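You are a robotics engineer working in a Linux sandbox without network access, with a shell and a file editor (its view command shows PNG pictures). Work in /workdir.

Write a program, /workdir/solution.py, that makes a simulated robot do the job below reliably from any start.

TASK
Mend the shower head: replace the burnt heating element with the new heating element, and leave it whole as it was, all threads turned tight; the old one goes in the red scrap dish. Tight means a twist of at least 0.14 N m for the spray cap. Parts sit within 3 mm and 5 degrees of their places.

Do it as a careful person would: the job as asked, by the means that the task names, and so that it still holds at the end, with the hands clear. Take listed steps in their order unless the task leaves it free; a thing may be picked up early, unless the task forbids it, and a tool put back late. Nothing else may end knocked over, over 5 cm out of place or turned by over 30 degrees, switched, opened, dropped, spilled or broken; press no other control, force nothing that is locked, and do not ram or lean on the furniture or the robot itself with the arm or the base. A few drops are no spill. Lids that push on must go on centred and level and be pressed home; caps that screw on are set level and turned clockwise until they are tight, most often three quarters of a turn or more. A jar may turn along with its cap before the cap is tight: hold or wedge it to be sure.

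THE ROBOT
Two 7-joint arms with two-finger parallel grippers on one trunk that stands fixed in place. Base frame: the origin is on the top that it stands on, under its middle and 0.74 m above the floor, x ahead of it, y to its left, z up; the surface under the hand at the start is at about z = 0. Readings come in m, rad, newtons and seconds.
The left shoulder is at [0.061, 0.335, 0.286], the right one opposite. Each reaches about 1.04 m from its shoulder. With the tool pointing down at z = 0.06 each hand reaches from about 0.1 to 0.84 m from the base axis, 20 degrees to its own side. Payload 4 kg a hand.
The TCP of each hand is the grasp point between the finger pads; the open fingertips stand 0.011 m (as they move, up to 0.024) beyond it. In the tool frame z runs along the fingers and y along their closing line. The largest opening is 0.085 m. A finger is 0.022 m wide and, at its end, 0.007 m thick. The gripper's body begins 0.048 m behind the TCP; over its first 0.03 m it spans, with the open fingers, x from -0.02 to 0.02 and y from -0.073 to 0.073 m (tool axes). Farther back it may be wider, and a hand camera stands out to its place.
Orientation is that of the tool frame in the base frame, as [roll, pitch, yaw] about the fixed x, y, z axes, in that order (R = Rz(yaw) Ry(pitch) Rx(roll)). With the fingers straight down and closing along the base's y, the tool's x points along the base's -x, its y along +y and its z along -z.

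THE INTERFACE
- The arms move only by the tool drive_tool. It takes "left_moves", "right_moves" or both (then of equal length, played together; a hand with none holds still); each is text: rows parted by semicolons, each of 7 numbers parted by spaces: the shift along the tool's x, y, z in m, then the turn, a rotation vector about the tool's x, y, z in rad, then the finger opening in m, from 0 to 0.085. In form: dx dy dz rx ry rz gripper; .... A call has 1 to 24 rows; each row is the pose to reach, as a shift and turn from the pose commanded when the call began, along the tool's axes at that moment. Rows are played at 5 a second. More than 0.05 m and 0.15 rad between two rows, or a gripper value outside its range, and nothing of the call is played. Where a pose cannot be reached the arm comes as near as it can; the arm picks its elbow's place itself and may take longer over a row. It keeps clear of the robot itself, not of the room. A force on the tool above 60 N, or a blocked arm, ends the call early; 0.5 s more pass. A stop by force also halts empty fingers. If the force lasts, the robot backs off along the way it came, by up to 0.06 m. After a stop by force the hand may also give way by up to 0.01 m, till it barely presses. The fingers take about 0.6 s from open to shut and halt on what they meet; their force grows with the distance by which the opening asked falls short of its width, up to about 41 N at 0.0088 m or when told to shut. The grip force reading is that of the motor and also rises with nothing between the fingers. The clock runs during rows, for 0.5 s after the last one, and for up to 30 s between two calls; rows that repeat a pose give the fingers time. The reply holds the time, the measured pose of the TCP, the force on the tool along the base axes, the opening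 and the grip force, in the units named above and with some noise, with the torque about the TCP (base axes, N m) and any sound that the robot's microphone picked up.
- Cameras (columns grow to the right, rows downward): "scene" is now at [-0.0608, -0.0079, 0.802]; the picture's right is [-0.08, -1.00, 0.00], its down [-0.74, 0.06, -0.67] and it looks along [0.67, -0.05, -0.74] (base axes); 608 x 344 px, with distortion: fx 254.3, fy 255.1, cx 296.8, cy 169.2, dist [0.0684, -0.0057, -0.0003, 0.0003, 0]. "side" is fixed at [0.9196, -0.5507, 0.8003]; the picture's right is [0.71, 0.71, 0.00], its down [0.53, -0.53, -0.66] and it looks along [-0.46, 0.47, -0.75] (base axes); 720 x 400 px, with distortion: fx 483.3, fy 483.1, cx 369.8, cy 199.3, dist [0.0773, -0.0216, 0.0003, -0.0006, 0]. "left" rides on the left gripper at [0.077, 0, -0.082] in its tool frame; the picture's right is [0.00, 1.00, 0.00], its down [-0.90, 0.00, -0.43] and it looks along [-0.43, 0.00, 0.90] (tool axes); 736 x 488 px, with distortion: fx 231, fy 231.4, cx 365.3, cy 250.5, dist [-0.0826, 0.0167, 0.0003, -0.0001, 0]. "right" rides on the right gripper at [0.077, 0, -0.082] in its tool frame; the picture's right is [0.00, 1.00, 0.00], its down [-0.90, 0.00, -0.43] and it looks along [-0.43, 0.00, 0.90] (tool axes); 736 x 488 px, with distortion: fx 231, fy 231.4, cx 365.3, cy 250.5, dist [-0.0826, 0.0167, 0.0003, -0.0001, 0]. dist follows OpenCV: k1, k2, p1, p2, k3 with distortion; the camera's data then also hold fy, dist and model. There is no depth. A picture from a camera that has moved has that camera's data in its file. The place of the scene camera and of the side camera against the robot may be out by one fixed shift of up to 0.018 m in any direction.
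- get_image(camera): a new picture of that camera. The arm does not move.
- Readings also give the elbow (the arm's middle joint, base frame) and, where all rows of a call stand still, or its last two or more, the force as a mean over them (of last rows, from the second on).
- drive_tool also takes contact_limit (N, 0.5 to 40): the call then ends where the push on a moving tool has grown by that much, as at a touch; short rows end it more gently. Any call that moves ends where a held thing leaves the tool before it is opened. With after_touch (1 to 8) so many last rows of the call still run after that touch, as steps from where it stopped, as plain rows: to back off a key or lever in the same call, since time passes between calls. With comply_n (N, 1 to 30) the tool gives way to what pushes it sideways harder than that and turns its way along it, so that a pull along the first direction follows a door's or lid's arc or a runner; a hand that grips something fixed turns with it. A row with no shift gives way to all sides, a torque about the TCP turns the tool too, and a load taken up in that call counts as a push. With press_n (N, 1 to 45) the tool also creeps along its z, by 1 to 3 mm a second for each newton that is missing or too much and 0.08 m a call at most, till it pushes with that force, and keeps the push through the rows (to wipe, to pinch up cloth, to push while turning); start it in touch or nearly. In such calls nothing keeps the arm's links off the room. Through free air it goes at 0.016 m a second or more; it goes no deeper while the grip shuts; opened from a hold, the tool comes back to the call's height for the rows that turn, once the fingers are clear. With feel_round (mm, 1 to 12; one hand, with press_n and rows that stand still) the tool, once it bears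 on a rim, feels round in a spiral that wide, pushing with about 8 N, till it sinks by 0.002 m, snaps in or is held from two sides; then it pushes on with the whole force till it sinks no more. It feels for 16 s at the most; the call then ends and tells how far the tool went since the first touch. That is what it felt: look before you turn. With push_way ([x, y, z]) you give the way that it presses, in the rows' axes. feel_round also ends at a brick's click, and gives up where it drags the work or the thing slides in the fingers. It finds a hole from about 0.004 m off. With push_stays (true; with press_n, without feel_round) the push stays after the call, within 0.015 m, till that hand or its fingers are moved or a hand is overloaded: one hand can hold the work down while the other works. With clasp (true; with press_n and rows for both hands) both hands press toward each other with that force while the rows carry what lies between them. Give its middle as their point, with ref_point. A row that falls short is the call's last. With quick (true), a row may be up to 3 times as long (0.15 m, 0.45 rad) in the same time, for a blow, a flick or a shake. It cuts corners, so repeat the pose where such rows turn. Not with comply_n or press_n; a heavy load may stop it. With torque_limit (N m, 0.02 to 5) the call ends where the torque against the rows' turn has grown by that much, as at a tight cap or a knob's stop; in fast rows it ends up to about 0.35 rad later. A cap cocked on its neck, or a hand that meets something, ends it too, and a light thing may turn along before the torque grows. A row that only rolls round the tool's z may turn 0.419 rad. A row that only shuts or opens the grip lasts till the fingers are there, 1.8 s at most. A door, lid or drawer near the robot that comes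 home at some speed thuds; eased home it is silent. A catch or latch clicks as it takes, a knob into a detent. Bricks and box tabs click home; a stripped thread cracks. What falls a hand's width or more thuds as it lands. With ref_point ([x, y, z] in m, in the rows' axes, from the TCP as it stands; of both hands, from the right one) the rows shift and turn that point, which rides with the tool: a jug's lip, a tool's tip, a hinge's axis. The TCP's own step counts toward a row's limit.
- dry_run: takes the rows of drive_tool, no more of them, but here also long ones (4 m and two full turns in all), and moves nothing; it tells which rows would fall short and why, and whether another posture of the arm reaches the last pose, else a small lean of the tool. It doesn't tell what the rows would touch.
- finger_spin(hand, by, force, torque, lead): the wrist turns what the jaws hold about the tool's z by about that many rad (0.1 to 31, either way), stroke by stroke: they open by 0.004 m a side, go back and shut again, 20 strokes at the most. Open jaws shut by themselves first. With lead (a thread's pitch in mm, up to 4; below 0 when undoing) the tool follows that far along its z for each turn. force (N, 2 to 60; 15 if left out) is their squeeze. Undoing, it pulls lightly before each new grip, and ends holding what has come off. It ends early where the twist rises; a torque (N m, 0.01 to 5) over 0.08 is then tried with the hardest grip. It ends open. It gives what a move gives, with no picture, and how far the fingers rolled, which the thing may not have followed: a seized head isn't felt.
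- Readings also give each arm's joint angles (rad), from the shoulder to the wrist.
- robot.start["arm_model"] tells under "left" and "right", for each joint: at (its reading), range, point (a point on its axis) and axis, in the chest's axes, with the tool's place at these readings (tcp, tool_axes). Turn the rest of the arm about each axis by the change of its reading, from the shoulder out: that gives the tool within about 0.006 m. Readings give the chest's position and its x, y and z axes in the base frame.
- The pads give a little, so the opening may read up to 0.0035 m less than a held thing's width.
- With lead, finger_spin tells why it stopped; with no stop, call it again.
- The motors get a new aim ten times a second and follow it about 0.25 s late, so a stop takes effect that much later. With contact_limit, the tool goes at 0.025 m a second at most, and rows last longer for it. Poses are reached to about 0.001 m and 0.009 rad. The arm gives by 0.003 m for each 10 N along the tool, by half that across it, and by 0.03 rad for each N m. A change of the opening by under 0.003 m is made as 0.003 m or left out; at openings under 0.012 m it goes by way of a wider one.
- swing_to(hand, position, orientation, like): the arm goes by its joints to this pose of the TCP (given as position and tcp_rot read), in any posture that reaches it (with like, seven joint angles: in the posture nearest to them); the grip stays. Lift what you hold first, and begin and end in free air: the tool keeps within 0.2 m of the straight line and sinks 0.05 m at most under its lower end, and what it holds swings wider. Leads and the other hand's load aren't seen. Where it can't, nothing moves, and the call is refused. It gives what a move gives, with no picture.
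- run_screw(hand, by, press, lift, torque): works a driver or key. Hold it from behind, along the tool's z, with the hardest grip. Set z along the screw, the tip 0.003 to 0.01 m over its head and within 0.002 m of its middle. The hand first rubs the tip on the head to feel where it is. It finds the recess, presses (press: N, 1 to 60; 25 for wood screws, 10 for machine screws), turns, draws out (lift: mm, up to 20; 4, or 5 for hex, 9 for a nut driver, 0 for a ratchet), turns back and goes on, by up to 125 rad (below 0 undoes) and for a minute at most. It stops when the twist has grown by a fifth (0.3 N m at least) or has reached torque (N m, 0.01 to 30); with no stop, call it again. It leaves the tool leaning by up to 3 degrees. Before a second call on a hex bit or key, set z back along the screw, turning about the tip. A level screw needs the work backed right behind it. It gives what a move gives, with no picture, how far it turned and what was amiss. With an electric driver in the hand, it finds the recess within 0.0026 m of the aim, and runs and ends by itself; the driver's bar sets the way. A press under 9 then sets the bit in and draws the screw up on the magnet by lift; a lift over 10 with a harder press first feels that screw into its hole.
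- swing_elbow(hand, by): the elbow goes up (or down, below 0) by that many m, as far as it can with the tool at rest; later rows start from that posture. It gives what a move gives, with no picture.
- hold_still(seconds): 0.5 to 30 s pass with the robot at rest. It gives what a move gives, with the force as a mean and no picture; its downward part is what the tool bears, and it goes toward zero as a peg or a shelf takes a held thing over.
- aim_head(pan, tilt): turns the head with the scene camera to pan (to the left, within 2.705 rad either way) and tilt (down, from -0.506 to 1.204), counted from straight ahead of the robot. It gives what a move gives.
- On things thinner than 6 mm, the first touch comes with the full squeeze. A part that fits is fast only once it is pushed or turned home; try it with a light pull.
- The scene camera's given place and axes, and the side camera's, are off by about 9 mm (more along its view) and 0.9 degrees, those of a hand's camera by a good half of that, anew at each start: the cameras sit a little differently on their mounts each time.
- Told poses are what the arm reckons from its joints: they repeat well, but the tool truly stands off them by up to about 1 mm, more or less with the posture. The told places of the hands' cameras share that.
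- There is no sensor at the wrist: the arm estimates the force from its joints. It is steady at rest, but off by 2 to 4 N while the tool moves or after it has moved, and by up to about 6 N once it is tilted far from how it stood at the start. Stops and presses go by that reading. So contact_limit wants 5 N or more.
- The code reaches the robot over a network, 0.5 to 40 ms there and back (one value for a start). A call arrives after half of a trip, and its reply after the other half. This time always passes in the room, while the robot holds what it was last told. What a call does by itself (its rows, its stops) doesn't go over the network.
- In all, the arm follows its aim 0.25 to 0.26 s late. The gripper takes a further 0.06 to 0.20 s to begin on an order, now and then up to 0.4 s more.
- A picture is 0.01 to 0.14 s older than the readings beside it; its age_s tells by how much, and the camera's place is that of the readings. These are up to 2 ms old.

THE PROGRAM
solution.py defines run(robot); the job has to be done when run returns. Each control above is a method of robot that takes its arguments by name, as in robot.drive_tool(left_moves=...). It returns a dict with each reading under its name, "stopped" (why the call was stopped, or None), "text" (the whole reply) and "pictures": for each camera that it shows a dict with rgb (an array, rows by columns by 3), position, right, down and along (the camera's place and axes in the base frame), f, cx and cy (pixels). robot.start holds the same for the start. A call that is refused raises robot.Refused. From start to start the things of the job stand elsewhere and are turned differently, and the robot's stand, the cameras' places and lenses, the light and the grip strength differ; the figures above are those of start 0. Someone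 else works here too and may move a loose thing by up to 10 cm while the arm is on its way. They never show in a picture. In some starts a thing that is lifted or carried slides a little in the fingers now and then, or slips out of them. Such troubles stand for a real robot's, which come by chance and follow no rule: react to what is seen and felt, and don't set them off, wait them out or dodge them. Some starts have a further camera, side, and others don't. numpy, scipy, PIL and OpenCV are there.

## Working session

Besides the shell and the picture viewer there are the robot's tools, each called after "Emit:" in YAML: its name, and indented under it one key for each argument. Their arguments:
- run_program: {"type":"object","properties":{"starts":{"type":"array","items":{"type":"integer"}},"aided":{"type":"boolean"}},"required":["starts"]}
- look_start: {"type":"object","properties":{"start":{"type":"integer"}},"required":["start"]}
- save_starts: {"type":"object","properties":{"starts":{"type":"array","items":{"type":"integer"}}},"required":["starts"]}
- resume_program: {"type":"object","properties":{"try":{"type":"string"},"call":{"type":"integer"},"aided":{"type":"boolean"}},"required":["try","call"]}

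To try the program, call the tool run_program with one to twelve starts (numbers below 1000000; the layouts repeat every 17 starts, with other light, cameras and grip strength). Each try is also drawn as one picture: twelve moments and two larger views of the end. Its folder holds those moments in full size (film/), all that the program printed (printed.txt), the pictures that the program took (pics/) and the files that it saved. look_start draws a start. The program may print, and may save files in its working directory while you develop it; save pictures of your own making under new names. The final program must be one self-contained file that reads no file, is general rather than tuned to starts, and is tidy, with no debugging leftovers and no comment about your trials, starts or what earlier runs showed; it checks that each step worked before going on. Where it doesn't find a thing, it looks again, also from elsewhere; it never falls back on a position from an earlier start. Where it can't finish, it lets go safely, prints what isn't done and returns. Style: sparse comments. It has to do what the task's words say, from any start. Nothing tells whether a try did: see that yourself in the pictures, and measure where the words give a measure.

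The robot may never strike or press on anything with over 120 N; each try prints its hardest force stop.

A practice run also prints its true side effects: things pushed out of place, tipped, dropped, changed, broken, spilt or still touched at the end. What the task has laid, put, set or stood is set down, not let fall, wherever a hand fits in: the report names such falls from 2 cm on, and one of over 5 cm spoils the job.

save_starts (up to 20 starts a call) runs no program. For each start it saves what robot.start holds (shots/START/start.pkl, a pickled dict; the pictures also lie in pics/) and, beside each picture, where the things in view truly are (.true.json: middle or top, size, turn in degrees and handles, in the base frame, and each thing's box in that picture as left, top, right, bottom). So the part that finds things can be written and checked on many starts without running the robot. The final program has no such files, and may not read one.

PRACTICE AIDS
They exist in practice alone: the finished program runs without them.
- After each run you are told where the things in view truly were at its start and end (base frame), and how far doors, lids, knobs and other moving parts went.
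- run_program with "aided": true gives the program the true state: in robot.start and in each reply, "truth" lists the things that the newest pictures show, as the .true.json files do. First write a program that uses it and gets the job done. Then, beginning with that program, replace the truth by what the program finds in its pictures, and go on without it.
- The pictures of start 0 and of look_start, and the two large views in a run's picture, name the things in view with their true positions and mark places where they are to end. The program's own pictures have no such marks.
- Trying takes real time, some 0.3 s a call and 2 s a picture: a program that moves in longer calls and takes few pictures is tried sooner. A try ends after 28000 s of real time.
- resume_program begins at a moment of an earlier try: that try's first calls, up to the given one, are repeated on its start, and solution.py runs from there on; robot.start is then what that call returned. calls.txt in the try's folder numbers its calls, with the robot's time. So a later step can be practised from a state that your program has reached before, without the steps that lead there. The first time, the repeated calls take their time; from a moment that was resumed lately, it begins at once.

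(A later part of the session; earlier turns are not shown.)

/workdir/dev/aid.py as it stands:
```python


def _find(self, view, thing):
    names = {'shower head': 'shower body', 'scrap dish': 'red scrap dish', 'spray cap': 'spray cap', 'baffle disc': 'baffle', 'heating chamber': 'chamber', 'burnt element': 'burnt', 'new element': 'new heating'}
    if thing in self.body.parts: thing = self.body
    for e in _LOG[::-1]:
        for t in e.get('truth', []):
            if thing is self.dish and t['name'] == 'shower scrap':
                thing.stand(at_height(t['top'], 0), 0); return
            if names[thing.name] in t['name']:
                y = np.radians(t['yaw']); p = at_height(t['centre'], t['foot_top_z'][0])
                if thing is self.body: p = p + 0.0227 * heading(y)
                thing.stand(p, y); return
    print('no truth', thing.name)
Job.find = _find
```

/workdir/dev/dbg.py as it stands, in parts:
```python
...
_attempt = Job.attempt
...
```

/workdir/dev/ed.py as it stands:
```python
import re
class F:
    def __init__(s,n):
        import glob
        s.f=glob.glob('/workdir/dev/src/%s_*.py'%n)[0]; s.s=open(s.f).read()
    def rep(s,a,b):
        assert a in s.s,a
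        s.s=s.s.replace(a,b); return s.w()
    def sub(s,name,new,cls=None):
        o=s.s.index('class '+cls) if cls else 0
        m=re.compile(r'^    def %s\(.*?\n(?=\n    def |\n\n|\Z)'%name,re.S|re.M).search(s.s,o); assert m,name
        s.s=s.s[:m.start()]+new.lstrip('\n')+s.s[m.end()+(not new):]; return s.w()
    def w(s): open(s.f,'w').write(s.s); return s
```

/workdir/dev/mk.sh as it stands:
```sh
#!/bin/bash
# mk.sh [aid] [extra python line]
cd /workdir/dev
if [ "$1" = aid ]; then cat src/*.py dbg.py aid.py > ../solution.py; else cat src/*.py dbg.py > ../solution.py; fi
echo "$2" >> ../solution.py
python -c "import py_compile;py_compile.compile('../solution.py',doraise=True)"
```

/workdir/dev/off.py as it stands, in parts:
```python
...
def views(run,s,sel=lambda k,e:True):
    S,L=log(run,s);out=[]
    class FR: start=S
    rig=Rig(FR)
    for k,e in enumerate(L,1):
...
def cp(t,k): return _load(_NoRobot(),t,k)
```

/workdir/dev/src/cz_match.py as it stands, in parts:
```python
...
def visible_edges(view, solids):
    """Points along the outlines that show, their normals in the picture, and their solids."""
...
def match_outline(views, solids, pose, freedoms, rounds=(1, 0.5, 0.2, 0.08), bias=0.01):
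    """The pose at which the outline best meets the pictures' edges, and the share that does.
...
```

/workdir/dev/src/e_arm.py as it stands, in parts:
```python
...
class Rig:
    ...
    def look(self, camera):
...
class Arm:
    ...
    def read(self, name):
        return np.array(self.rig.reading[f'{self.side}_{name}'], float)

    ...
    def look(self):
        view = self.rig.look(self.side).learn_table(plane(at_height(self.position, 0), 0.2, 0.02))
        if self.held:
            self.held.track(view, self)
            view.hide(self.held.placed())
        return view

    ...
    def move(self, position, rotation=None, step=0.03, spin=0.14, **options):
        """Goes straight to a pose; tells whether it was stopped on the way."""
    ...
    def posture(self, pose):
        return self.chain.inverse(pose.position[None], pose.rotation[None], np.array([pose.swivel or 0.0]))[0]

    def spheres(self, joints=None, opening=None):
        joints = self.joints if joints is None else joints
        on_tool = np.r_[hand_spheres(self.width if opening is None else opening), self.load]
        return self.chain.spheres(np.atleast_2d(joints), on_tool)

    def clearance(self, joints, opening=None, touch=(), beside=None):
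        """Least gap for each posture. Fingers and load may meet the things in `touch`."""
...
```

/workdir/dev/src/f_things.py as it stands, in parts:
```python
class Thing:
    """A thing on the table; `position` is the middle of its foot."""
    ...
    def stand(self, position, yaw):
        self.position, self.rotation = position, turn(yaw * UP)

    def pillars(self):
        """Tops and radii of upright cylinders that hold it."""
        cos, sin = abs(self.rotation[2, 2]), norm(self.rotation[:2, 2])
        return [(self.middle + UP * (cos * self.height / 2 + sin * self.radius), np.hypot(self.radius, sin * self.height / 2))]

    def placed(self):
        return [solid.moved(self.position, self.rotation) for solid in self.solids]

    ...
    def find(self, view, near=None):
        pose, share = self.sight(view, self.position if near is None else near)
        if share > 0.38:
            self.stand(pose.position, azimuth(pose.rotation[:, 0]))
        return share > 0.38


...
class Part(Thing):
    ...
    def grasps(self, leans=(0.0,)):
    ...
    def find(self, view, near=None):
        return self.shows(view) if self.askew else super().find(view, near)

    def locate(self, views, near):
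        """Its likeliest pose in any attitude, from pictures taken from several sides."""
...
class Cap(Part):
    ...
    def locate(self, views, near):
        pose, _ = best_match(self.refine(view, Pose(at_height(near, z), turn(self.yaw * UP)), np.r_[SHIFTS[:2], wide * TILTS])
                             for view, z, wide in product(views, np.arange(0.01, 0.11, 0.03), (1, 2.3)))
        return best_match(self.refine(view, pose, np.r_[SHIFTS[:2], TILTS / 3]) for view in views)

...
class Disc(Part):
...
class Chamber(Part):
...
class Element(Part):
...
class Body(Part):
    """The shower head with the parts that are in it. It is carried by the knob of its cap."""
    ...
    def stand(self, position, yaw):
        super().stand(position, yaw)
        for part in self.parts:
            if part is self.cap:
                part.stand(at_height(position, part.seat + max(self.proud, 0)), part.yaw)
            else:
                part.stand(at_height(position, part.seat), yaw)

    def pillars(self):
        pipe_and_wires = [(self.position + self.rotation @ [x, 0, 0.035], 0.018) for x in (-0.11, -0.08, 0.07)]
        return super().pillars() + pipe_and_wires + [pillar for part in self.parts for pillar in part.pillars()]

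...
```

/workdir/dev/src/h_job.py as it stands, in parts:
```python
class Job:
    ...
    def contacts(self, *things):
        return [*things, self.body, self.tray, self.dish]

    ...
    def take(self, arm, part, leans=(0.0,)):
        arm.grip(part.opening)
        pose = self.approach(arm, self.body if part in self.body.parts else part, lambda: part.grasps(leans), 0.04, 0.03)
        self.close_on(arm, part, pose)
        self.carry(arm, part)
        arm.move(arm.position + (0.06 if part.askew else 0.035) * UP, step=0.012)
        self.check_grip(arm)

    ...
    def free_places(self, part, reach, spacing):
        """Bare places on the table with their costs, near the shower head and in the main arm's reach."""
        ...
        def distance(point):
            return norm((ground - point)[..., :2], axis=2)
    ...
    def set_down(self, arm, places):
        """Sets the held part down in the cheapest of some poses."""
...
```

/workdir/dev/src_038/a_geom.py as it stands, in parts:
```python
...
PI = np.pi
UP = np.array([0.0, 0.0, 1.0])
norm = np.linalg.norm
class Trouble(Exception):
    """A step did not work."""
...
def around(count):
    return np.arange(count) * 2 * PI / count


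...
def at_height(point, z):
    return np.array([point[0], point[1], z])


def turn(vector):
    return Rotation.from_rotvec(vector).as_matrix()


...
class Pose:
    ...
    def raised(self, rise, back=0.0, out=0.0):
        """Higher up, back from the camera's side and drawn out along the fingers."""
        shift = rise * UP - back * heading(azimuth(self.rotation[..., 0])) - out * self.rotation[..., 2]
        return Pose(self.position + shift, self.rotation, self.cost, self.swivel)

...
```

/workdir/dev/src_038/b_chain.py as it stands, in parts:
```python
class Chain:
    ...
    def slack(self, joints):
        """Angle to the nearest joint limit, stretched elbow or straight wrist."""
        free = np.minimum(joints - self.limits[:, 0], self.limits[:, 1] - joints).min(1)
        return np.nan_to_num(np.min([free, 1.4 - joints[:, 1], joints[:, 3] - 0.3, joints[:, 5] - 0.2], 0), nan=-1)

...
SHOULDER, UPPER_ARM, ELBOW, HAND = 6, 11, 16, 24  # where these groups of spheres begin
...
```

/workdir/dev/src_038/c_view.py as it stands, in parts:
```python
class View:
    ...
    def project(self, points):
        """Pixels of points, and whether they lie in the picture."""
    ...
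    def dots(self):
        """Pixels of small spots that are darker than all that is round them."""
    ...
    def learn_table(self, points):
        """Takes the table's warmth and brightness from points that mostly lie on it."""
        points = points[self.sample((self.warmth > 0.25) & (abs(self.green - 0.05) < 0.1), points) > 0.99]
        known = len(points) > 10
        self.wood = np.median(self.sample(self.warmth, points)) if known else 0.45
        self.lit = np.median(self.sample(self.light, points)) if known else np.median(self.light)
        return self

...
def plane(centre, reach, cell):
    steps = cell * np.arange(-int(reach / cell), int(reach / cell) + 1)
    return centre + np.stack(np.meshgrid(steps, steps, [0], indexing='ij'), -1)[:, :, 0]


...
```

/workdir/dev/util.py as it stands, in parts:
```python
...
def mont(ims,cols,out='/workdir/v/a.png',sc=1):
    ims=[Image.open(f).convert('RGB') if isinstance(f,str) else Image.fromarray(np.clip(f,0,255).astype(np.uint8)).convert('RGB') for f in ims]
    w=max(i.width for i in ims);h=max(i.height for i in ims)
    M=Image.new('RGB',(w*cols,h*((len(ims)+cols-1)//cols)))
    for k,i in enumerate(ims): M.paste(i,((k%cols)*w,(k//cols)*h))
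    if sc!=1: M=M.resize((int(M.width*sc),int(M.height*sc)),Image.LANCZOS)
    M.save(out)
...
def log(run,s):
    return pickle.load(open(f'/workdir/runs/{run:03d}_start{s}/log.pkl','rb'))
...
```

```bash
cd /workdir/dev && cat > t30.py <<'E'
from off import *
Thing.askew=False;Arm.last=None;Arm.passed=[];Arm.shunned=[];Body.shut=.056
J=cp('034_start117',12);C=J.cap;A=J.main
import pickle
N=pickle.load(open('/workdir/runs/040_start117/notes.pkl','rb'))
L=[n for n in N if n[1]=='locate']
for n in L: print(n[0],n[3],n[4][:,2],n[5])
C.position,C.rotation=L[0][3],L[0][4];C.askew=True
print(C.position,C.rotation[:,2],C.askew,A.side,J.body.position,J.body.yaw)
g=C.grasps([0]);print(len(g),g[0].position,g[0].rotation[:,2])
for sh in ((0,0),(.04,.03)):
    j=np.array([A.posture(p.raised(*sh)) for p in g]);print(A.chain.slack(j).round(2)[::3],A.clearance(j,touch=J.contacts(C)).round(3)[::3])
    c,r=A.spheres(j[6]);print((J.space.distance(c,())-r)[0,ELBOW:].round(3))
print(C.pillars())
E
python t30.py; cat /workdir/runs/040_start117/printed.txt | grep -v "stops so far" | cut -c1-200 | head -40
```

```text
11 [ 0.4264 -0.0784  0.1939] [-0.4636 -0.5753  0.6738] 14.16
27 [ 0.3634 -0.1138  0.0143] [ 0.0279 -0.2484  0.9683] 1.96
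38 [ 0.3625 -0.114   0.0143] [ 0.042  -0.246   0.9684] 2.1
51 [ 0.3628 -0.114   0.0141] [ 0.0404 -0.2437  0.969 ] 2.1
62 [ 0.3627 -0.1141  0.0143] [ 0.0387 -0.2425  0.9694] 2.08
76 [ 0.3628 -0.1139  0.0143] [ 0.038  -0.2429  0.9693] 2.1
89 [ 0.3628 -0.1139  0.0142] [ 0.0365 -0.2438  0.9691] 2.12
100 [ 0.3629 -0.1138  0.0144] [ 0.038  -0.2479  0.968 ] 2.12
113 [ 0.3628 -0.1141  0.0142] [ 0.0381 -0.2422  0.9695] 2.1
126 [ 0.3628 -0.114   0.0141] [ 0.0398 -0.2429  0.9692] 2.1
[ 0.4264 -0.0784  0.1939] [-0.4636 -0.5753  0.6738] True right [0.3279 0.0058 0.    ] 2.000795956398939
24 [ 0.3975 -0.1144  0.236 ] [ 0.4636  0.5753 -0.6738]
[0.03 0.03 0.01 0.03 0.03 0.03 0.03 0.03] [-0.02  -0.025 -0.022 -0.013 -0.02  -0.025 -0.022 -0.013]
[ 0.113  0.114  0.119  0.083  0.059  0.065  0.089  0.116  0.133  0.121  0.081  0.041  0.001  0.05   0.049  0.057  0.07   0.059  0.006 -0.003 -0.014 -0.022 -0.032 -0.036 -0.044 -0.049]
[0.06 0.07 0.13 0.16 0.19 0.18 0.12 0.08] [-0.002  0.009 -0.002 -0.005 -0.013 -0.001 -0.015 -0.006]
[ 0.113  0.113  0.115  0.091  0.061  0.058  0.08   0.11   0.127  0.154  0.123  0.083  0.044  0.081  0.087  0.097  0.11   0.101  0.024  0.042 -0.002  0.019 -0.017  0.004 -0.03  -0.009]
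[(array([ 0.4135, -0.0946,  0.276 ]), np.float64(0.06346689658995686))]
  locate 11 spray cap [ 0.4264 -0.0784  0.1939] [-0.4636 -0.5753  0.6738] 14.16
  T@12 recover/take/approach/choose
Trouble: the right hand has no room to get there.
  locate 27 spray cap [ 0.3634 -0.1138  0.0143] [ 0.0279 -0.2484  0.9683] 1.96
  T@28 recover/take/approach/choose
Trouble: the right hand has no room to get there.
  locate 38 spray cap [ 0.3625 -0.114   0.0143] [ 0.042  -0.246   0.9684] 2.1
  T@39 recover/take/approach/choose
Trouble: the right hand has no room to get there.
  locate 51 spray cap [ 0.3628 -0.114   0.0141] [ 0.0404 -0.2437  0.969 ] 2.1
  T@52 recover/take/approach/choose
Trouble: the right hand has no room to get there.
  locate 62 spray cap [ 0.3627 -0.1141  0.0143] [ 0.0387 -0.2425  0.9694] 2.08
  T@63 recover/take/approach/choose
Trouble: the right hand has no room to get there.
  T@64 mount/take/approach/choose
Trouble: the right hand has no room to get there.
  locate 76 spray cap [ 0.3628 -0.1139  0.0143] [ 0.038  -0.2429  0.9693] 2.1
  T@77 recover/take/approach/choose
Trouble: the right hand has no room to get there.
  locate 89 spray cap [ 0.3628 -0.1139  0.0142] [ 0.0365 -0.2438  0.9691] 2.12
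  T@90 recover/take/approach/choose
Trouble: the right hand has no room to get there.
  locate 100 spray cap [ 0.3629 -0.1138  0.0144] [ 0.038  -0.2479  0.968 ] 2.12
  T@101 recover/take/approach/choose
Trouble: the right hand has no room to get there.
  locate 113 spray cap [ 0.3628 -0.1141  0.0142] [ 0.0381 -0.2422  0.9695] 2.1
  T@114 recover/take/approach/choose
Trouble: the right hand has no room to get there.
GAVE UP put in the spray cap
  locate 126 spray cap [ 0.3628 -0.114   0.0141] [ 0.0398 -0.2429  0.9692] 2.1
  T@127 let_go/recover/take/approach/choose
cpu 292
```

```bash
cd /workdir/dev && sed -i 's/L\[0\]\[3\],L\[0\]\[4\]/L[2][3],L[2][4]/; /^for n in L/d' t30.py && cat >> t30.py <<'E'
print(g[0].rotation, np.linalg.det(C.rotation), A.chain.shoulder, J.helper.position, A.position, A.width, len(A.load))
sp=J.space
c=((C.position-sp.ORIGIN)/sp.CELL).round().astype(int)
print(((sp.taken*sp.grid[...,2]).max(2)*100).round().astype(int)[c[0]-8:c[0]+9,c[1]-8:c[1]+9])
E
python t30.py
```

```text
[ 0.3625 -0.114   0.0143] [ 0.042  -0.246   0.9684] True right [0.3279 0.0058 0.    ] 2.000795956398939
24 [ 0.3651 -0.1293  0.0748] [-0.042   0.246  -0.9684]
[0.28 0.28 0.28 0.28 0.03 0.28 0.28 0.28] [-0.009 -0.007 -0.001 -0.005 -0.009 -0.007 -0.001 -0.005]
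[ 0.172  0.186  0.172  0.173  0.192  0.213  0.226  0.246  0.2    0.16   0.122  0.083  0.044  0.076  0.077  0.082  0.083  0.104  0.027  0.024  0.002 -0.001 -0.014 -0.016 -0.031 -0.033]
[ 0.31  0.31  0.36  0.43 -0.07  0.43  0.4   0.36] [0.031 0.033 0.039 0.035 0.031 0.033 0.039 0.035]
[0.143 0.156 0.155 0.151 0.166 0.196 0.226 0.243 0.226 0.203 0.163 0.123 0.084 0.124 0.125 0.124 0.122 0.144 0.067 0.064 0.042 0.039 0.026 0.024 0.009 0.007]
[(array([ 0.3637, -0.1208,  0.0835]), np.float64(0.06040543973588806))]
[[ 0.9989 -0.0212 -0.042 ]
 [-0.0103 -0.9692  0.246 ]
 [-0.046  -0.2453 -0.9684]] 0.9999999999999994 [ 0.0598 -0.3302  0.2858] [0.1796 0.6372 0.6005] [0.3286 0.0051 0.1586] 0.0403 0
[[0 0 0 0 0 0 0 0 0 0 0 0 0 0 0 0 0]
 [0 0 0 0 0 0 0 0 0 0 0 0 0 0 0 0 0]
 [0 0 0 0 0 0 0 0 0 0 0 0 0 0 0 0 0]
 [0 0 0 0 0 0 0 0 0 0 0 0 0 0 0 0 0]
 [0 0 0 0 0 0 0 0 0 0 0 0 0 0 0 0 0]
 [0 0 0 0 0 0 0 0 0 0 0 0 0 0 0 0 0]
 [0 0 0 0 0 0 0 0 0 0 0 0 0 0 0 0 0]
 [0 0 0 0 0 0 0 0 0 0 0 0 0 0 0 0 0]
 [0 0 0 0 0 0 0 0 0 0 0 0 0 0 0 0 0]
 [0 0 0 0 0 0 0 0 0 0 0 0 0 0 0 0 0]
 [0 0 0 0 0 0 0 0 0 0 0 0 0 0 0 0 0]
 [0 0 0 0 0 0 0 0 0 0 0 0 0 0 0 0 0]
 [0 0 0 0 0 0 0 0 0 0 0 0 0 0 0 0 0]
 [0 0 0 0 0 0 0 0 0 0 0 0 0 0 0 0 0]
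 [0 0 0 0 0 0 0 0 0 0 0 0 0 0 0 0 0]
 [0 0 0 0 0 0 0 0 0 0 0 0 0 0 0 0 0]
 [0 0 0 0 0 0 0 0 0 0 0 0 0 0 0 0 0]]
```

```bash
cd /workdir/dev && python - <<'E'
from ed import F
f=F('f')
f.sub('pillars','''
    def pillars(self):
        """Tops and radii of upright cylinders that hold it."""
        top = self.position[2] + max((solid.points @ self.rotation[2]).max() for solid in self.solids)
        return [(at_height(self.middle, top), np.hypot(self.radius, norm(self.rotation[:2, 2]) * self.height / 2))]
''','Thing')
z=F('cz')
z.rep('''    return face, view.dots[(misses < 0.0008) & ((misses < 0.0008).sum() > 0.7 * (misses < 0.004).sum())]
''','''    likely = (misses < 0.0008).sum() > 0.7 * (misses < 0.004).sum() and (view.position - face.position) @ face.rotation[:, 2] > 0.06
    return face, view.dots[(misses < 0.0008) & likely]
''')
h=F('h')
h.rep('''        arm.move(arm.position + (0.06 if part.askew else 0.035) * UP, step=0.012)
        self.check_grip(arm)

    def check_grip(self, arm):
        part = arm.held
        arm.look()
        if (part.grasp.position + part.hold * part.grasp.rotation[:, 2])[2] > 0.007 and part.grasp.rotation[2, 2] < -0.9:
            raise Trouble(f'the {part.name} slid in the fingers')
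''','''        arm.move(arm.position + (0.06 if part.askew else 0.035) * UP, step=0.012)
        arm.look()
        part.check_grasp()
''')
f.rep('''    def refine(self, view, pose, freedoms):
        return match_outline([view], self.solids, pose, freedoms, bias=0.03)
''','''    def check_grasp(self):
        if self.grasp.rotation[2, 2] < -0.9 and self.grasp.position[2] + self.hold * self.grasp.rotation[2, 2] > 0.007:
            raise Trouble(f'the {self.name} slid in the fingers')

    def refine(self, view, pose, freedoms):
        return match_outline([view], self.solids, pose, freedoms, bias=0.03)
''')
h.rep('''0.02 + part.radius)
''','''0.02 + part.radius)
        part.check_grasp()
''')
h.rep('''        shut = body.proud < 0.0015
''','''        shut = cap.fast and body.proud < 0.0025
''')
h.rep('''            raise Trouble('the spray cap does not come loose')
''','''            raise Trouble('the spray cap does not come loose')
        cap.fast = False
''')
h.rep('''0.08 or self.body.proud < 0.001 and abs(self.main.read('wrist_torque')[2]) > 0.6:
                return
''','''0.08 or self.body.proud < 0.001 and abs(self.main.read('wrist_torque')[2]) > 0.6:
                self.cap.fast = True
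                return
''')
h.rep('self.body.proud > 0.0012','self.body.proud > 0.0025')
E
./mk.sh x "Thing.askew=False;Arm.last=None;Arm.passed=[];Arm.shunned=[];Body.shut=.056;_RESUME=('034_start117',12);_STAGE=_lost('cap')"
```

```text
(no output)
```

Emit:
resume_program:
  try: "034_start117"
  call: 347
  aided: true

```text
start 117: the program ran to its end; ended at 742 s after 104 calls; force stops 0; side effects: none; picture: runs/041_start117/film.png
truly, at the start (base frame, m): shower body middle [0.25, 0.281, 0.033], turned 103.0 degrees; new heating element middle [0.328, 0.535, 0.026], turned 69.0 degrees; spray cap middle [0.245, 0.303, 0.084], turned 103.0 degrees; shower scrap top [0.212, 0.086, 0.004], turned 83.0 degrees; small green tray middle [0.328, 0.535, 0.006], turned 69.0 degrees; red scrap dish middle [0.212, 0.086, 0.013], turned 83.0 degrees
truly, at the end (base frame, m): shower body middle [0.25, 0.282, 0.035], turned 104.0 degrees; baffle disc middle [0.235, 0.239, 0.008], turned 117.0 degrees; new heating element middle [0.245, 0.305, 0.06], turned 103.0 degrees; heating chamber middle [0.229, -0.007, 0.029], turned 116.0 degrees; spray cap middle [0.245, 0.306, 0.086], turned -142.0 degrees; burnt heating element middle [0.211, 0.088, 0.026], turned 135.0 degrees; shower scrap top [0.213, 0.086, 0.004], turned 83.0 degrees
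  locate 10 spray cap [ 0.3476 -0.1182  0.0143] [-0.078  -0.2254  0.9711] 2.16
cpu 33
```

```bash
cd /workdir/dev && cat /workdir/runs/034_start117/steps.txt; echo; grep -v "stops so far" /workdir/runs/034_start117/printed.txt | cut -c1-160 | head -20; cat util.py; cat events.py; python events.py 034 | grep -A6 117
```

```text
[(0, 0), (1, 8), (2, 33), (3, 47), (4, 66), (5, 101), (6, 147), (7, 167), (8, 205), (9, 241), (10, 269), (11, 306), (12, 333)]
   > 347 go/swing/order stopped (right hand): the held thing left the tool; the commanded pose is now the measured one
  T@347 insert/approach/go/swing/order
Trouble: the spray cap slipped out.
  T@358 take/approach/search/inspect/choose
Trouble: the right hand has no room to get there.
  T@369 take/approach/search/inspect/choose
Trouble: the right hand has no room to get there.
  T@380 take/approach/search/inspect/choose
Trouble: the right hand has no room to get there.
  T@391 take/approach/search/inspect/choose
Trouble: the right hand has no room to get there.
Stopped because the right hand has no room to get there. Not done: put in the spray cap; put the shower head back; clear the hands
cpu 19
import json,glob,pickle,numpy as np,cv2
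from PIL import Image
np.set_printoptions(precision=4,suppress=True,linewidth=200)
def tru(s):
    T={}
    for f in glob.glob(f'/workdir/shots/{s}/pics/*.true.json'):
        for t in json.load(open(f))['things']: T[t['name']]=t
    return T
def start(s): return pickle.load(open(f'/workdir/shots/{s}/start.pkl','rb'))
def mont(ims,cols,out='/workdir/v/a.png',sc=1):
    ims=[Image.open(f).convert('RGB') if isinstance(f,str) else Image.fromarray(np.clip(f,0,255).astype(np.uint8)).convert('RGB') for f in ims]
    w=max(i.width for i in ims);h=max(i.height for i in ims)
    M=Image.new('RGB',(w*cols,h*((len(ims)+cols-1)//cols)))
    for k,i in enumerate(ims): M.paste(i,((k%cols)*w,(k//cols)*h))
    if sc!=1: M=M.resize((int(M.width*sc),int(M.height*sc)),Image.LANCZOS)
    M.save(out)
def shots(run,pat='shot_*'):
    d=glob.glob(f'/workdir/runs/{run:03d}_*')[0]
    return [pickle.load(open(f,'rb')) for f in sorted(glob.glob(f'{d}/{pat}.pkl'))]
def P(o): return list(o['pictures'].values())[0]
def log(run,s):
    return pickle.load(open(f'/workdir/runs/{run:03d}_start{s}/log.pkl','rb'))
def src(pat='*'):
    return ''.join(open(f).read() for f in sorted(glob.glob(f'/workdir/dev/src/{pat}_*.py')))
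import sys,os
from lg import *
W={'C':.044,'D':.022,'H':.044,'O':.016,'N':.016};Z={'C':.0345,'D':.0215,'H':.0255,'O':.0315,'N':.0315}
def events(S,L):
    prev=state(S);held={};out=[]
    for k,e in enumerate(L,1):
        st=state(e);w=e['who'][0][:5]+'/'+e['who'][-2:][0]
        if 'the held thing left' in e['text'] and 'bear_down' not in e['who']: out.append(f'{k} {w} OUT')
        if not any(e[s+'_grasp_force']>20 and e[s+'_grip_width']>.005 for s in ('left','right')): held={}
        for t in e.get('truth',[]):
            n=SH.get(t['name'])
            if not n: continue
            near=False
            for side in ('left','right'):
                R=Rotation.from_euler('xyz',e[side+'_tcp_rot']).as_matrix();o=(np.array(t['centre'])-e[side+'_position'])@R
                near|=np.linalg.norm(o[:2])<.035 and o[2]<.1
                if n in W and e[side+'_grasp_force']>20 and abs(e[side+'_grip_width']-W[n])<.004 and np.linalg.norm(o[:2])<.03 and abs(o[2]-Z[n])<(.02 if n in held else .004) and 'twist' not in e['who'] and 'screw' not in e['who']:
                    if n in held and np.linalg.norm(o-held[n])>.0038: out.append(f'{k} {w} {n}{(1000*(o-held[n])).round().astype(int)}');held[n]=o
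                    held.setdefault(n,o)
            if not near and n in prev and np.linalg.norm(np.array(st[n][:2])-prev[n][:2])>12 and prev[n][2]<10 and st[n][2]<10: out.append(f'{k} {w} MOVED {n}{np.array(st[n][:4])-prev[n][:4]}')
        prev.update(st)
    return out
if __name__=='__main__':
  for d in sorted(glob.glob('/workdir/runs/*/log.pkl')):
    n=d.split('/')[3]; r=int(n[:3])
    if r<int(sys.argv[1]): continue
    E=events(*pickle.load(open(d,'rb')))
    if E: print(n,'; '.join(E[:8]))
034_start117 254 mount/swing N[1 0 5]; 308 mount/swing MOVED D[49 63  0  0]; 347 mount/swing OUT
035_start111 84 fetch/move N[3 3 0]
036_start111 255 mount/move N[ 1  3 -1]; 339 mount/move OUT; 580 mount/move OUT
038_start111 80 fetch/move N[ 3  2 -1]; 250 mount/move N[-2 -3 -1]
038_start125 259 mount/swing MOVED H[-54 -51   0  -1]
038_start127 450 mount/swing C[-2  0  4]
038_start129 272 mount/move C[ 0  0 10]; 276 mount/move OUT
```

View /workdir/runs/041_start117/film.png

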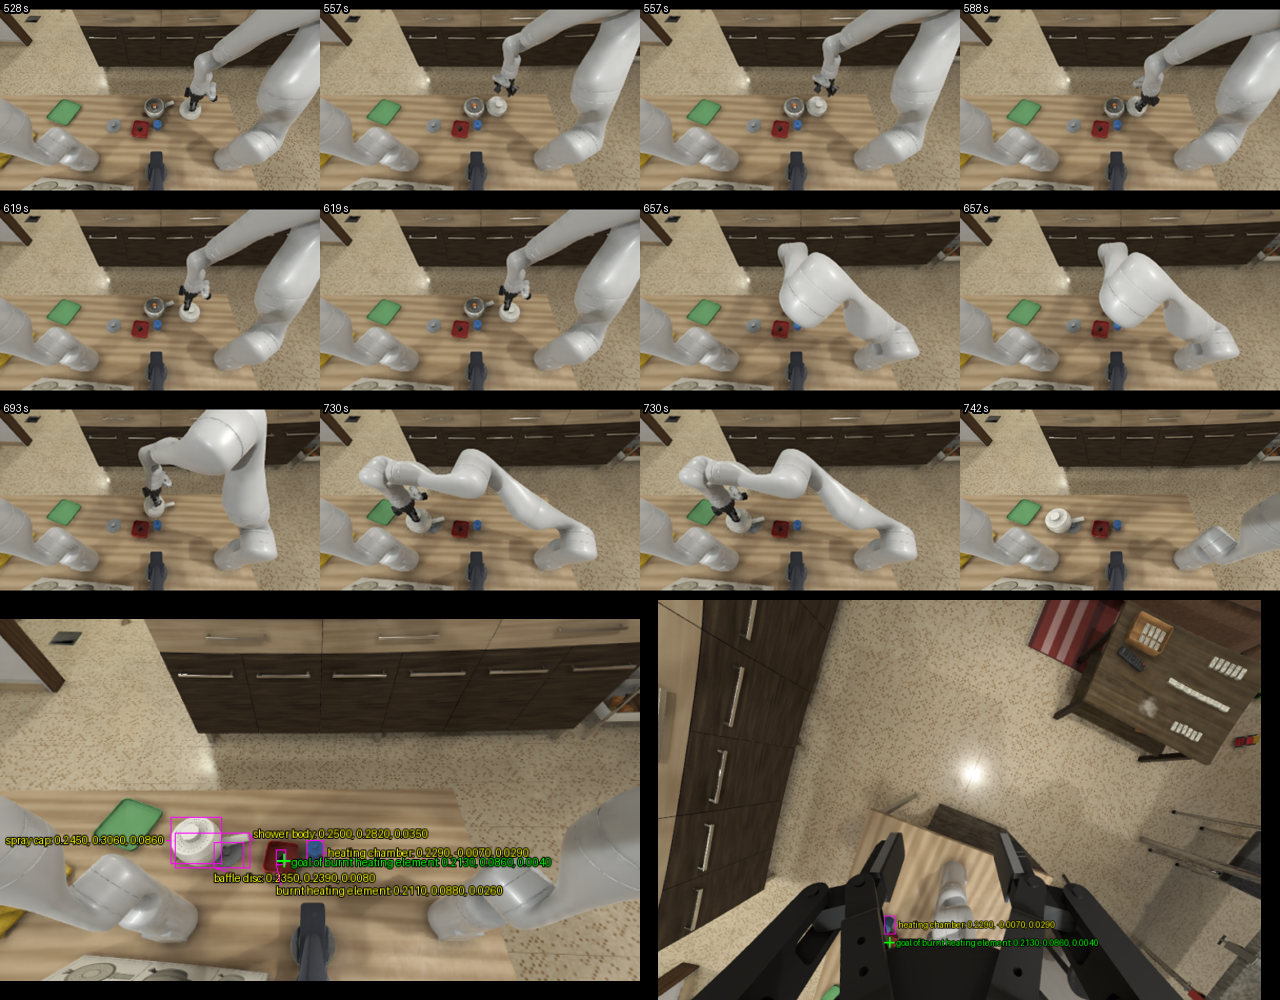

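```bash
cd /workdir/dev && python - <<'E'
from util import *
S,L=log(34,117)
for k in (245,272,276,280,290,300,305,310,315,325,333,346,357):
    e=L[k-1]; print(k,e['who'][0],[(t['name'][:9],np.round(t['centre'],3).tolist()) for t in e.get('truth',[]) if t['name'] in('baffle disc','heating chamber')])
S,L=log(41,117)
print([(t['name'][:9],np.round(t['centre'],3).tolist()) for t in S.get('truth',[]) if t['name'] in('baffle disc','heating chamber')])
for e in L[:6]: print([(t['name'][:9],np.round(t['centre'],3).tolist()) for t in e.get('truth',[]) if t['name'] in('baffle disc','heating chamber')])
E
```

```text
245 mount [('baffle di', [0.24, 0.24, 0.008]), ('heating c', [0.24, -0.089, 0.029])]
272 mount [('baffle di', [0.24, 0.24, 0.008]), ('heating c', [0.24, -0.089, 0.029])]
276 mount [('baffle di', [0.24, 0.24, 0.008]), ('heating c', [0.24, -0.089, 0.029])]
280 mount [('baffle di', [0.24, 0.24, 0.008]), ('heating c', [0.255, -0.032, 0.132])]
290 mount [('baffle di', [0.24, 0.24, 0.008]), ('heating c', [0.329, 0.005, 0.066])]
300 mount [('baffle di', [0.24, 0.24, 0.008]), ('heating c', [0.329, 0.005, 0.066])]
305 mount [('baffle di', [0.24, 0.24, 0.008]), ('heating c', [0.329, 0.006, 0.065])]
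310 mount [('baffle di', [0.291, 0.306, 0.008])]
315 mount [('baffle di', [0.291, 0.306, 0.008])]
325 mount [('baffle di', [0.328, 0.006, 0.103]), ('heating c', [0.329, 0.006, 0.065])]
333 mount [('baffle di', [0.329, 0.006, 0.092])]
346 mount [('baffle di', [0.329, 0.006, 0.092]), ('heating c', [0.329, 0.006, 0.065])]
357 mount [('baffle di', [0.329, 0.007, 0.092]), ('heating c', [0.328, 0.006, 0.065])]
[('baffle di', [0.239, 0.24, 0.008]), ('heating c', [0.229, -0.007, 0.029])]
[('baffle di', [0.239, 0.24, 0.008]), ('heating c', [0.229, -0.007, 0.029])]
[('baffle di', [0.239, 0.24, 0.008]), ('heating c', [0.229, -0.007, 0.029])]
[('baffle di', [0.239, 0.24, 0.008]), ('heating c', [0.229, -0.007, 0.029])]
[('baffle di', [0.239, 0.24, 0.008]), ('heating c', [0.229, -0.007, 0.029])]
[('baffle di', [0.239, 0.24, 0.008]), ('heating c', [0.229, -0.007, 0.029])]
[('baffle di', [0.239, 0.24, 0.008]), ('heating c', [0.229, -0.007, 0.029])]
```

```bash
cd /workdir/dev && cat >> dbg.py <<'E'

def _lay(*names, tilt=PI / 2):
    def _f(job):
        for name in names:
            part, arm = getattr(job, name), job.main
            job.take(arm, part, [0.8, -0.8])
            job.set_down(arm, [(place + part.radius * UP, part.yaw + a, cost, lean) for (place, cost), a, lean in
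                               product(job.free_places(part, (0.3, 0.6), 0.04), around(6), (tilt, -tilt))])
            print('laid', len(_LOG), part.position, part.rotation[:, 2])
            part.askew = True; part.stand(at_height(part.position + [0.04, 0.03, 0], 0), part.yaw)
            _attempt(job, job.recover)
            print('recovered', len(_LOG), part.position, part.askew)
    return _f
Thing.askew=False;Arm.last=None
E
cat /workdir/runs/038_start123/steps.txt; ./mk.sh x "_RESUME=('038_start123',9);_STAGE=_lay('new','chamber');_STOP=11"
```

```text
[(0, 0), (1, 8), (2, 33), (3, 46), (4, 66), (5, 87), (6, 127), (7, 146), (8, 192), (9, 234), (10, 262), (11, 310), (12, 328), (13, 384), (14, 404)]
```

Emit:
resume_program:
  try: "038_start123"
  call: 234
  aided: true

```text
start 123: the program ran to its end; ended at 3598 s after 715 calls; force stops 0; side effects: none; picture: runs/042_start123/film.png
truly, at the start (base frame, m): shower body middle [0.611, -0.252, 0.033], turned -39.0 degrees; new heating element middle [0.872, -0.235, 0.026], turned 29.0 degrees; spray cap middle [0.629, -0.266, 0.084], turned -39.0 degrees; shower scrap top [0.428, -0.21, 0.004], turned 8.0 degrees; red scrap dish middle [0.428, -0.21, 0.013], turned 8.0 degrees; shower leaflet middle [0.672, 0.142, 0.133], turned -8.0 degrees
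truly, at the end (base frame, m): shower body middle [0.533, -0.297, 0.033], turned 35.0 degrees; baffle disc middle [0.554, -0.043, 0.008], turned 50.0 degrees; new heating element middle [0.346, -0.082, 0.011], turned -90.0 degrees; heating chamber middle [0.451, -0.001, 0.029], turned 34.0 degrees; spray cap middle [0.689, -0.149, 0.028], turned -108.0 degrees; burnt heating element middle [0.428, -0.211, 0.026], turned 23.0 degrees; shower scrap top [0.428, -0.21, 0.004], turned 8.0 degrees
4  0.1059] [-0.2089  0.977   0.0435] 0.14
  T@523 mount/take/approach/search
Trouble: the new element is not in sight.
  locate 536 new element [ 0.3442 -0.0766 -0.0188] [0.0289 0.1769 0.9838] 0.33
  locate 542 new element [ 0.3435 -0.0922 -0.0155] [ 0.0383 -0.0514  0.9979] 0.28
  locate 548 new element [ 0.4812 -0.2282  0.1129] [ 0.0717 -0.6388  0.766 ] 0.15
  locate 556 new element [ 0.3434 -0.0813 -0.0171] [0.0428 0.293  0.9552] 0.29
  locate 562 new element [ 0.3452 -0.0927 -0.0305] [-0.0056 -0.1243  0.9922] 0.26
  locate 568 new element [ 0.4952 -0.2662  0.1155] [-0.0927  0.849   0.5202] 0.14
  locate 576 new element [ 0.3412 -0.0727 -0.0211] [0.1033 0.0811 0.9913] 0.32
  locate 582 new element [ 0.3445 -0.0932 -0.0282] [ 0.0158 -0.1016  0.9947] 0.28
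  locate 588 new element [ 0.4739 -0.2434  0.0441] [ 0.3551 -0.0211  0.9346] 0.14
  T@588 mount/take/approach/search
Trouble: the new element is not in sight.
  locate 601 new element [ 0.3509 -0.0629 -0.022 ] [-0.0961 -0.1218  0.9879] 0.29
  locate 607 new element [ 0.504  -0.2351  0.1177] [-0.5916 -0.4461  0.6716] 0.13
  locate 615 new element [ 0.3484 -0.0804 -0.0208] [-0.099   0.2708  0.9575] 0.3
  locate 621 new element [ 0.3468 -0.0944 -0.028 ] [-0.0334 -0.0719  0.9969] 0.29
  locate 627 new element [ 0.4959 -0.2664  0.1156] [-0.1222  0.8354  0.5358] 0.12
  locate 635 new element [ 0.3462 -0.0748 -0.0207] [-0.025   0.1287  0.9914] 0.3
  locate 641 new element [ 0.3478 -0.0942 -0.0274] [-0.0558 -0.0753  0.9956] 0.3
  locate 647 new element [ 0.4879 -0.2566  0.0946] [-0.1366  0.9414  0.3082] 0.16
  T@647 mount/take/approach/search
Trouble: the new element is not in sight.
  locate 660 new element [ 0.3445 -0.0788 -0.0209] [0.0146 0.2279 0.9736] 0.3
  locate 666 new element [ 0.3496 -0.0946 -0.0278] [-0.0915 -0.0682  0.9935] 0.25
  locate 672 new element [ 0.5027 -0.2311  0.1294] [-0.7856 -0.6108 -0.0983] 0.1
  locate 680 new element [ 0.3456 -0.0764 -0.0183] [-0.0138  0.173   0.9848] 0.3
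  locate 686 new element [ 0.3459 -0.0914 -0.0272] [-0.0208 -0.1512  0.9883] 0.23
  locate 692 new element [ 0.4942 -0.2667  0.1157] [-0.0818  0.8235  0.5614] 0.13
  locate 700 new element [ 0.3441 -0.0886 -0.0159] [ 0.0372 -0.1536  0.9874] 0.28
  locate 706 new element [ 0.3417 -0.0729 -0.0203] [0.0932 0.0791 0.9925] 0.29
  locate 712 new element [ 0.4874 -0.2562  0.0926] [-0.1145  0.9124  0.393 ] 0.17
  T@712 mount/take/approach/search
Trouble: the new element is not in sight.
GAVE UP put in the new element
cpu 262
```

```bash
cd /workdir/dev && head -12 /workdir/runs/042_start123/printed.txt | cut -c1-160; cat > t31.py <<'E'
from off import *
import sys
run,s=int(sys.argv[1]),int(sys.argv[2])
N=[n for n in pickle.load(open(f'/workdir/runs/{run:03d}_start{s}/notes.pkl','rb')) if n[1]=='locate']
k=N[0][0]
V=views(run,s,lambda i,e:i<=k)[-3:]
T=[t for t in V[-1].e['truth'] if t['name'].startswith('new')][0];print(T)
ims=[]
for v in V:
    c=v.project(np.array(T['centre']))[0].astype(int)
    ims.append(cv2.resize(v.rgb[c[1]-50:c[1]+50,c[0]-50:c[0]+50],None,fx=4,fy=4,interpolation=cv2.INTER_CUBIC))
mont(ims,3)
E
python t31.py 42 123
```

```text
laid 21 [ 0.3448 -0.1055  0.    ] [0. 0. 1.]
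  locate 33 new element [ 0.3441 -0.0922 -0.0139] [ 0.0346 -0.0521  0.998 ] 0.27
  locate 39 new element [ 0.3436 -0.0758 -0.0211] [0.0345 0.1526 0.9877] 0.34
  locate 45 new element [ 0.4692 -0.2496  0.13  ] [ 0.9479  0.3021 -0.1011] 0.11
  locate 53 new element [ 0.343  -0.0787 -0.018 ] [0.048  0.2322 0.9715] 0.3
  locate 59 new element [ 0.345  -0.0926 -0.0291] [ 0.0052 -0.1257  0.992 ] 0.26
  locate 65 new element [ 0.3496 -0.0675 -0.0237] [-0.0779  0.0013  0.997 ] 0.3
  locate 71 new element [ 0.4939 -0.2651  0.1133] [-0.0894  0.8233  0.5606] 0.13
  locate 79 new element [ 0.3432 -0.0789 -0.0146] [ 0.055  -0.404   0.9131] 0.26
  locate 85 new element [ 0.3462 -0.0788 -0.0193] [-0.0285  0.2257  0.9738] 0.31
  locate 91 new element [ 0.4901 -0.2268  0.1213] [ 0.2513 -0.9643 -0.0838] 0.13
  T@91 recover/searchTraceback (most recent call last):
  File "/workdir/dev/t31.py", line 6, in <module>
    V=views(run,s,lambda i,e:i<=k)[-3:]
      ~~~~~^^^^^^^^^^^^^^^^^^^^^^^
  File "/workdir/dev/off.py", line 16, in views
    rig=Rig(FR)
  File "solution", line 521, in __init__
KeyError: 'scene'
```

View /workdir/v/a.png

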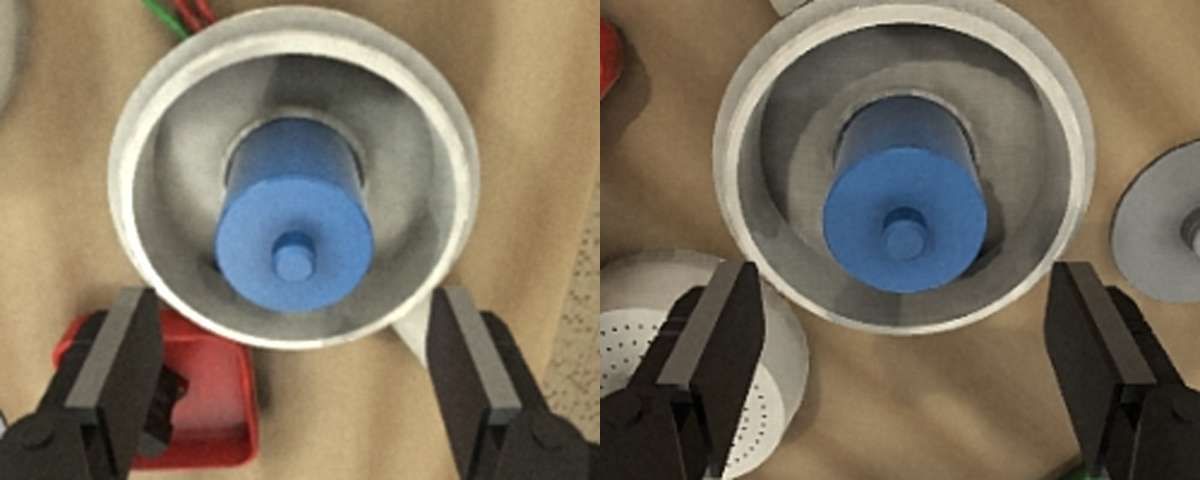

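```bash
cd /workdir/dev && python - <<'E'
s=open('off.py').read()
s=s.replace("    class FR: start=S\n","    if 'scene' not in S['pictures'] or 'arm_model' not in S: S=next(x for x in (pickle.load(open(f,'rb'))[0] for f in sorted(glob.glob(f'/workdir/runs/*_start{s}/log.pkl'))) if 'scene' in x['pictures'] and 'arm_model' in x)\n    class FR: start=S\n")
open('off.py','w').write(s)
E
python t31.py 42 123
```

```text
{'name': 'new heating element', 'centre': [0.346, -0.082, 0.011], 'size': [0.024, 0.016, 0.043], 'yaw': -90.0, 'tilt': 95, 'foot_top_z': [-0.003, 0.025]}
```

View /workdir/v/a.png

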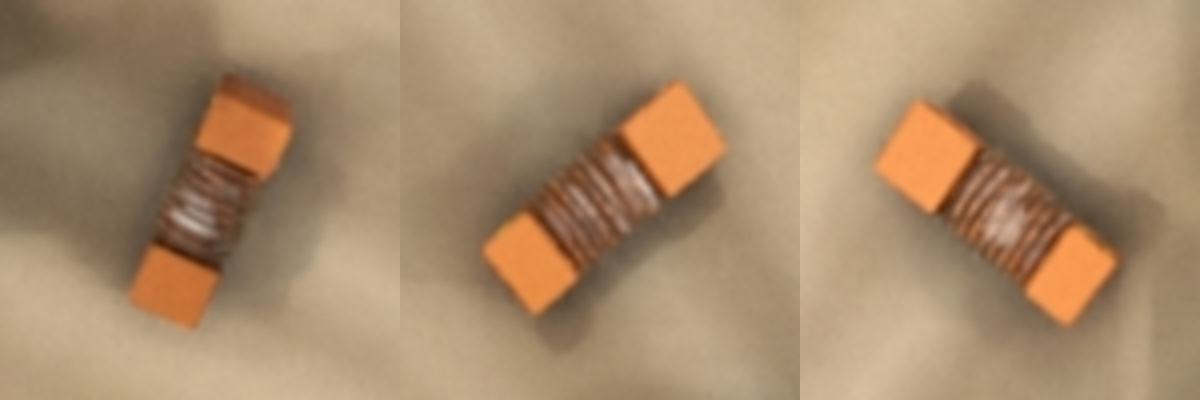

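```bash
cd /workdir/dev && python - <<'E'
from ed import F
f=F('f')
f.rep("    ROLLS = (0.0,)\n","    GUESSES = [(0.0, 0.0)]  # turns about its axis, and where along it the patch of its colour may lie\n")
f.rep("    ROLLS = around(4) / 2\n","    GUESSES = list(product(around(4) / 2, (-0.015, 0, 0.015)))\n")
f.rep('''        poses = [Pose(middle, Rotation.from_euler('ZYZ', (toward, tilt, roll)).as_matrix())
                 for tilt in np.arange(4) * PI / 6 for toward in around(1 + int(11 * np.sin(tilt))) for roll in self.ROLLS]
''','''        poses = [Pose(middle, Rotation.from_euler('ZYZ', (toward, tilt, roll)).as_matrix()).raised(0, out=offset)
                 for tilt in np.arange(4) * PI / 6 for toward in around(1 + int(11 * np.sin(tilt))) for roll, offset in self.GUESSES]
''')
f.rep("(((0.6, 0.4), 6),","(((0.6, 0.4), 12),")
E
cat > t32.py <<'E'
from off import *
import sys,time
run,s=int(sys.argv[1]),int(sys.argv[2])
N=[n for n in pickle.load(open(f'/workdir/runs/{run:03d}_start{s}/notes.pkl','rb')) if n[1]=='locate'][:int(sys.argv[3])]
parts={p.name:p for p in (Element('new element', 'orange', 'warmth', 0.4),Element('burnt element', 'black', 'light', -0.4),Chamber(),Disc())}
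for n in N:
    V=views(run,s,lambda i,e:n[0]-12<i<=n[0])[-3:]
    for v in V: v.learn_table(plane(at_height(v.position,0),.2,.02))
    T=[t for t in V[-1].e['truth'] if t['name'][:3]==n[2][:3]]
    t0=time.time();p,sh=parts[n[2]].locate(V,n[3])
    print('    ',p.position+p.rotation[:,2]*parts[n[2]].height/2,p.rotation[:,0],[(t['centre'],t.get('tilt')) for t in T],round(time.time()-t0))
E
python t32.py 42 123 7
```

```text
  locate 0 new element [ 0.3454 -0.1014  0.0009] [-0.0082  0.9476  0.3194] 0.43
     [ 0.3452 -0.0813  0.0077] [-0.0449  0.3188 -0.9468] [([0.346, -0.082, 0.011], 95)] 7
  locate 0 new element [ 0.3453 -0.0628  0.0091] [-0.0002 -0.9811  0.1934] 0.44
     [ 0.3453 -0.0837  0.0132] [ 0.0408 -0.1932 -0.9803] [([0.346, -0.082, 0.011], 95)] 7
  locate 0 new element [ 0.4007 -0.1856  0.097 ] [0.9125 0.2137 0.3489] 0.23
     [ 0.4201 -0.181   0.1044] [ 0.0135  0.8366 -0.5477] [([0.346, -0.082, 0.011], 95)] 5
  locate 0 new element [ 0.3449 -0.0621  0.0107] [ 0.0029 -0.9871  0.1601] 0.46
     [ 0.3449 -0.083   0.0141] [-0.0779 -0.1598 -0.9841] [([0.346, -0.082, 0.011], 95)] 6
  locate 0 new element [ 0.3455 -0.1017  0.0033] [-0.0125  0.9521  0.3057] 0.4
     [ 0.3452 -0.0814  0.0098] [-0.0739  0.304  -0.9498] [([0.346, -0.082, 0.011], 95)] 6
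  locate 0 new element [ 0.3459 -0.0631  0.0086] [-0.0149 -0.9778  0.209 ] 0.39
     [ 0.3456 -0.0838  0.013 ] [ 0.1554 -0.2087 -0.9655] [([0.346, -0.082, 0.011], 95)] 6
  locate 0 new element [ 0.4446 -0.217   0.0287] [-0.1271  0.8595  0.4951] 0.22
     [ 0.4419 -0.1987  0.0392] [ 0.044   0.5035 -0.8629] [([0.346, -0.082, 0.011], 95)] 6
```

```bash
cd /workdir/dev && cat > t33.py <<'E'
from off import *
def over(v,part,z=6,r=36):
    c=v.project(part.middle)[0].astype(int)
    im=cv2.resize(v.rgb[c[1]-r:c[1]+r,c[0]-r:c[0]+r],None,fx=z,fy=z,interpolation=cv2.INTER_CUBIC)
    for pts,_,_ in visible_edges(v,part.placed()):
        for p in v.project(pts)[0]: cv2.circle(im,tuple(((p-c+r+.5)*z).astype(int)),1,(0,0,255),-1)
    return im
if __name__=='__main__':
    E=Element('new element', 'orange', 'warmth', 0.4)
    V=views(42,123,lambda i,e:i<=33)
    ims=[]
    T=[t for t in V[0].e['truth'] if t['name'][:3]=='new'][0]
    E.stand(at_height(T['centre'],0),np.radians(T['yaw']));V[0].learn_table(plane(E.position,.2,.02));E.find(V[0]);ims.append(over(V[0],E))
    E.rotation=turn(np.array([-np.radians(95),0,0]))@turn(PI/2*UP);E.position=np.array([.3455,-.082,.0105])-.0215*E.rotation[:,2]
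    ims+=[over(v,E) for v in V[-3:-1]]
    mont(ims,3)
E
python t33.py
```

```text
(no output)
```

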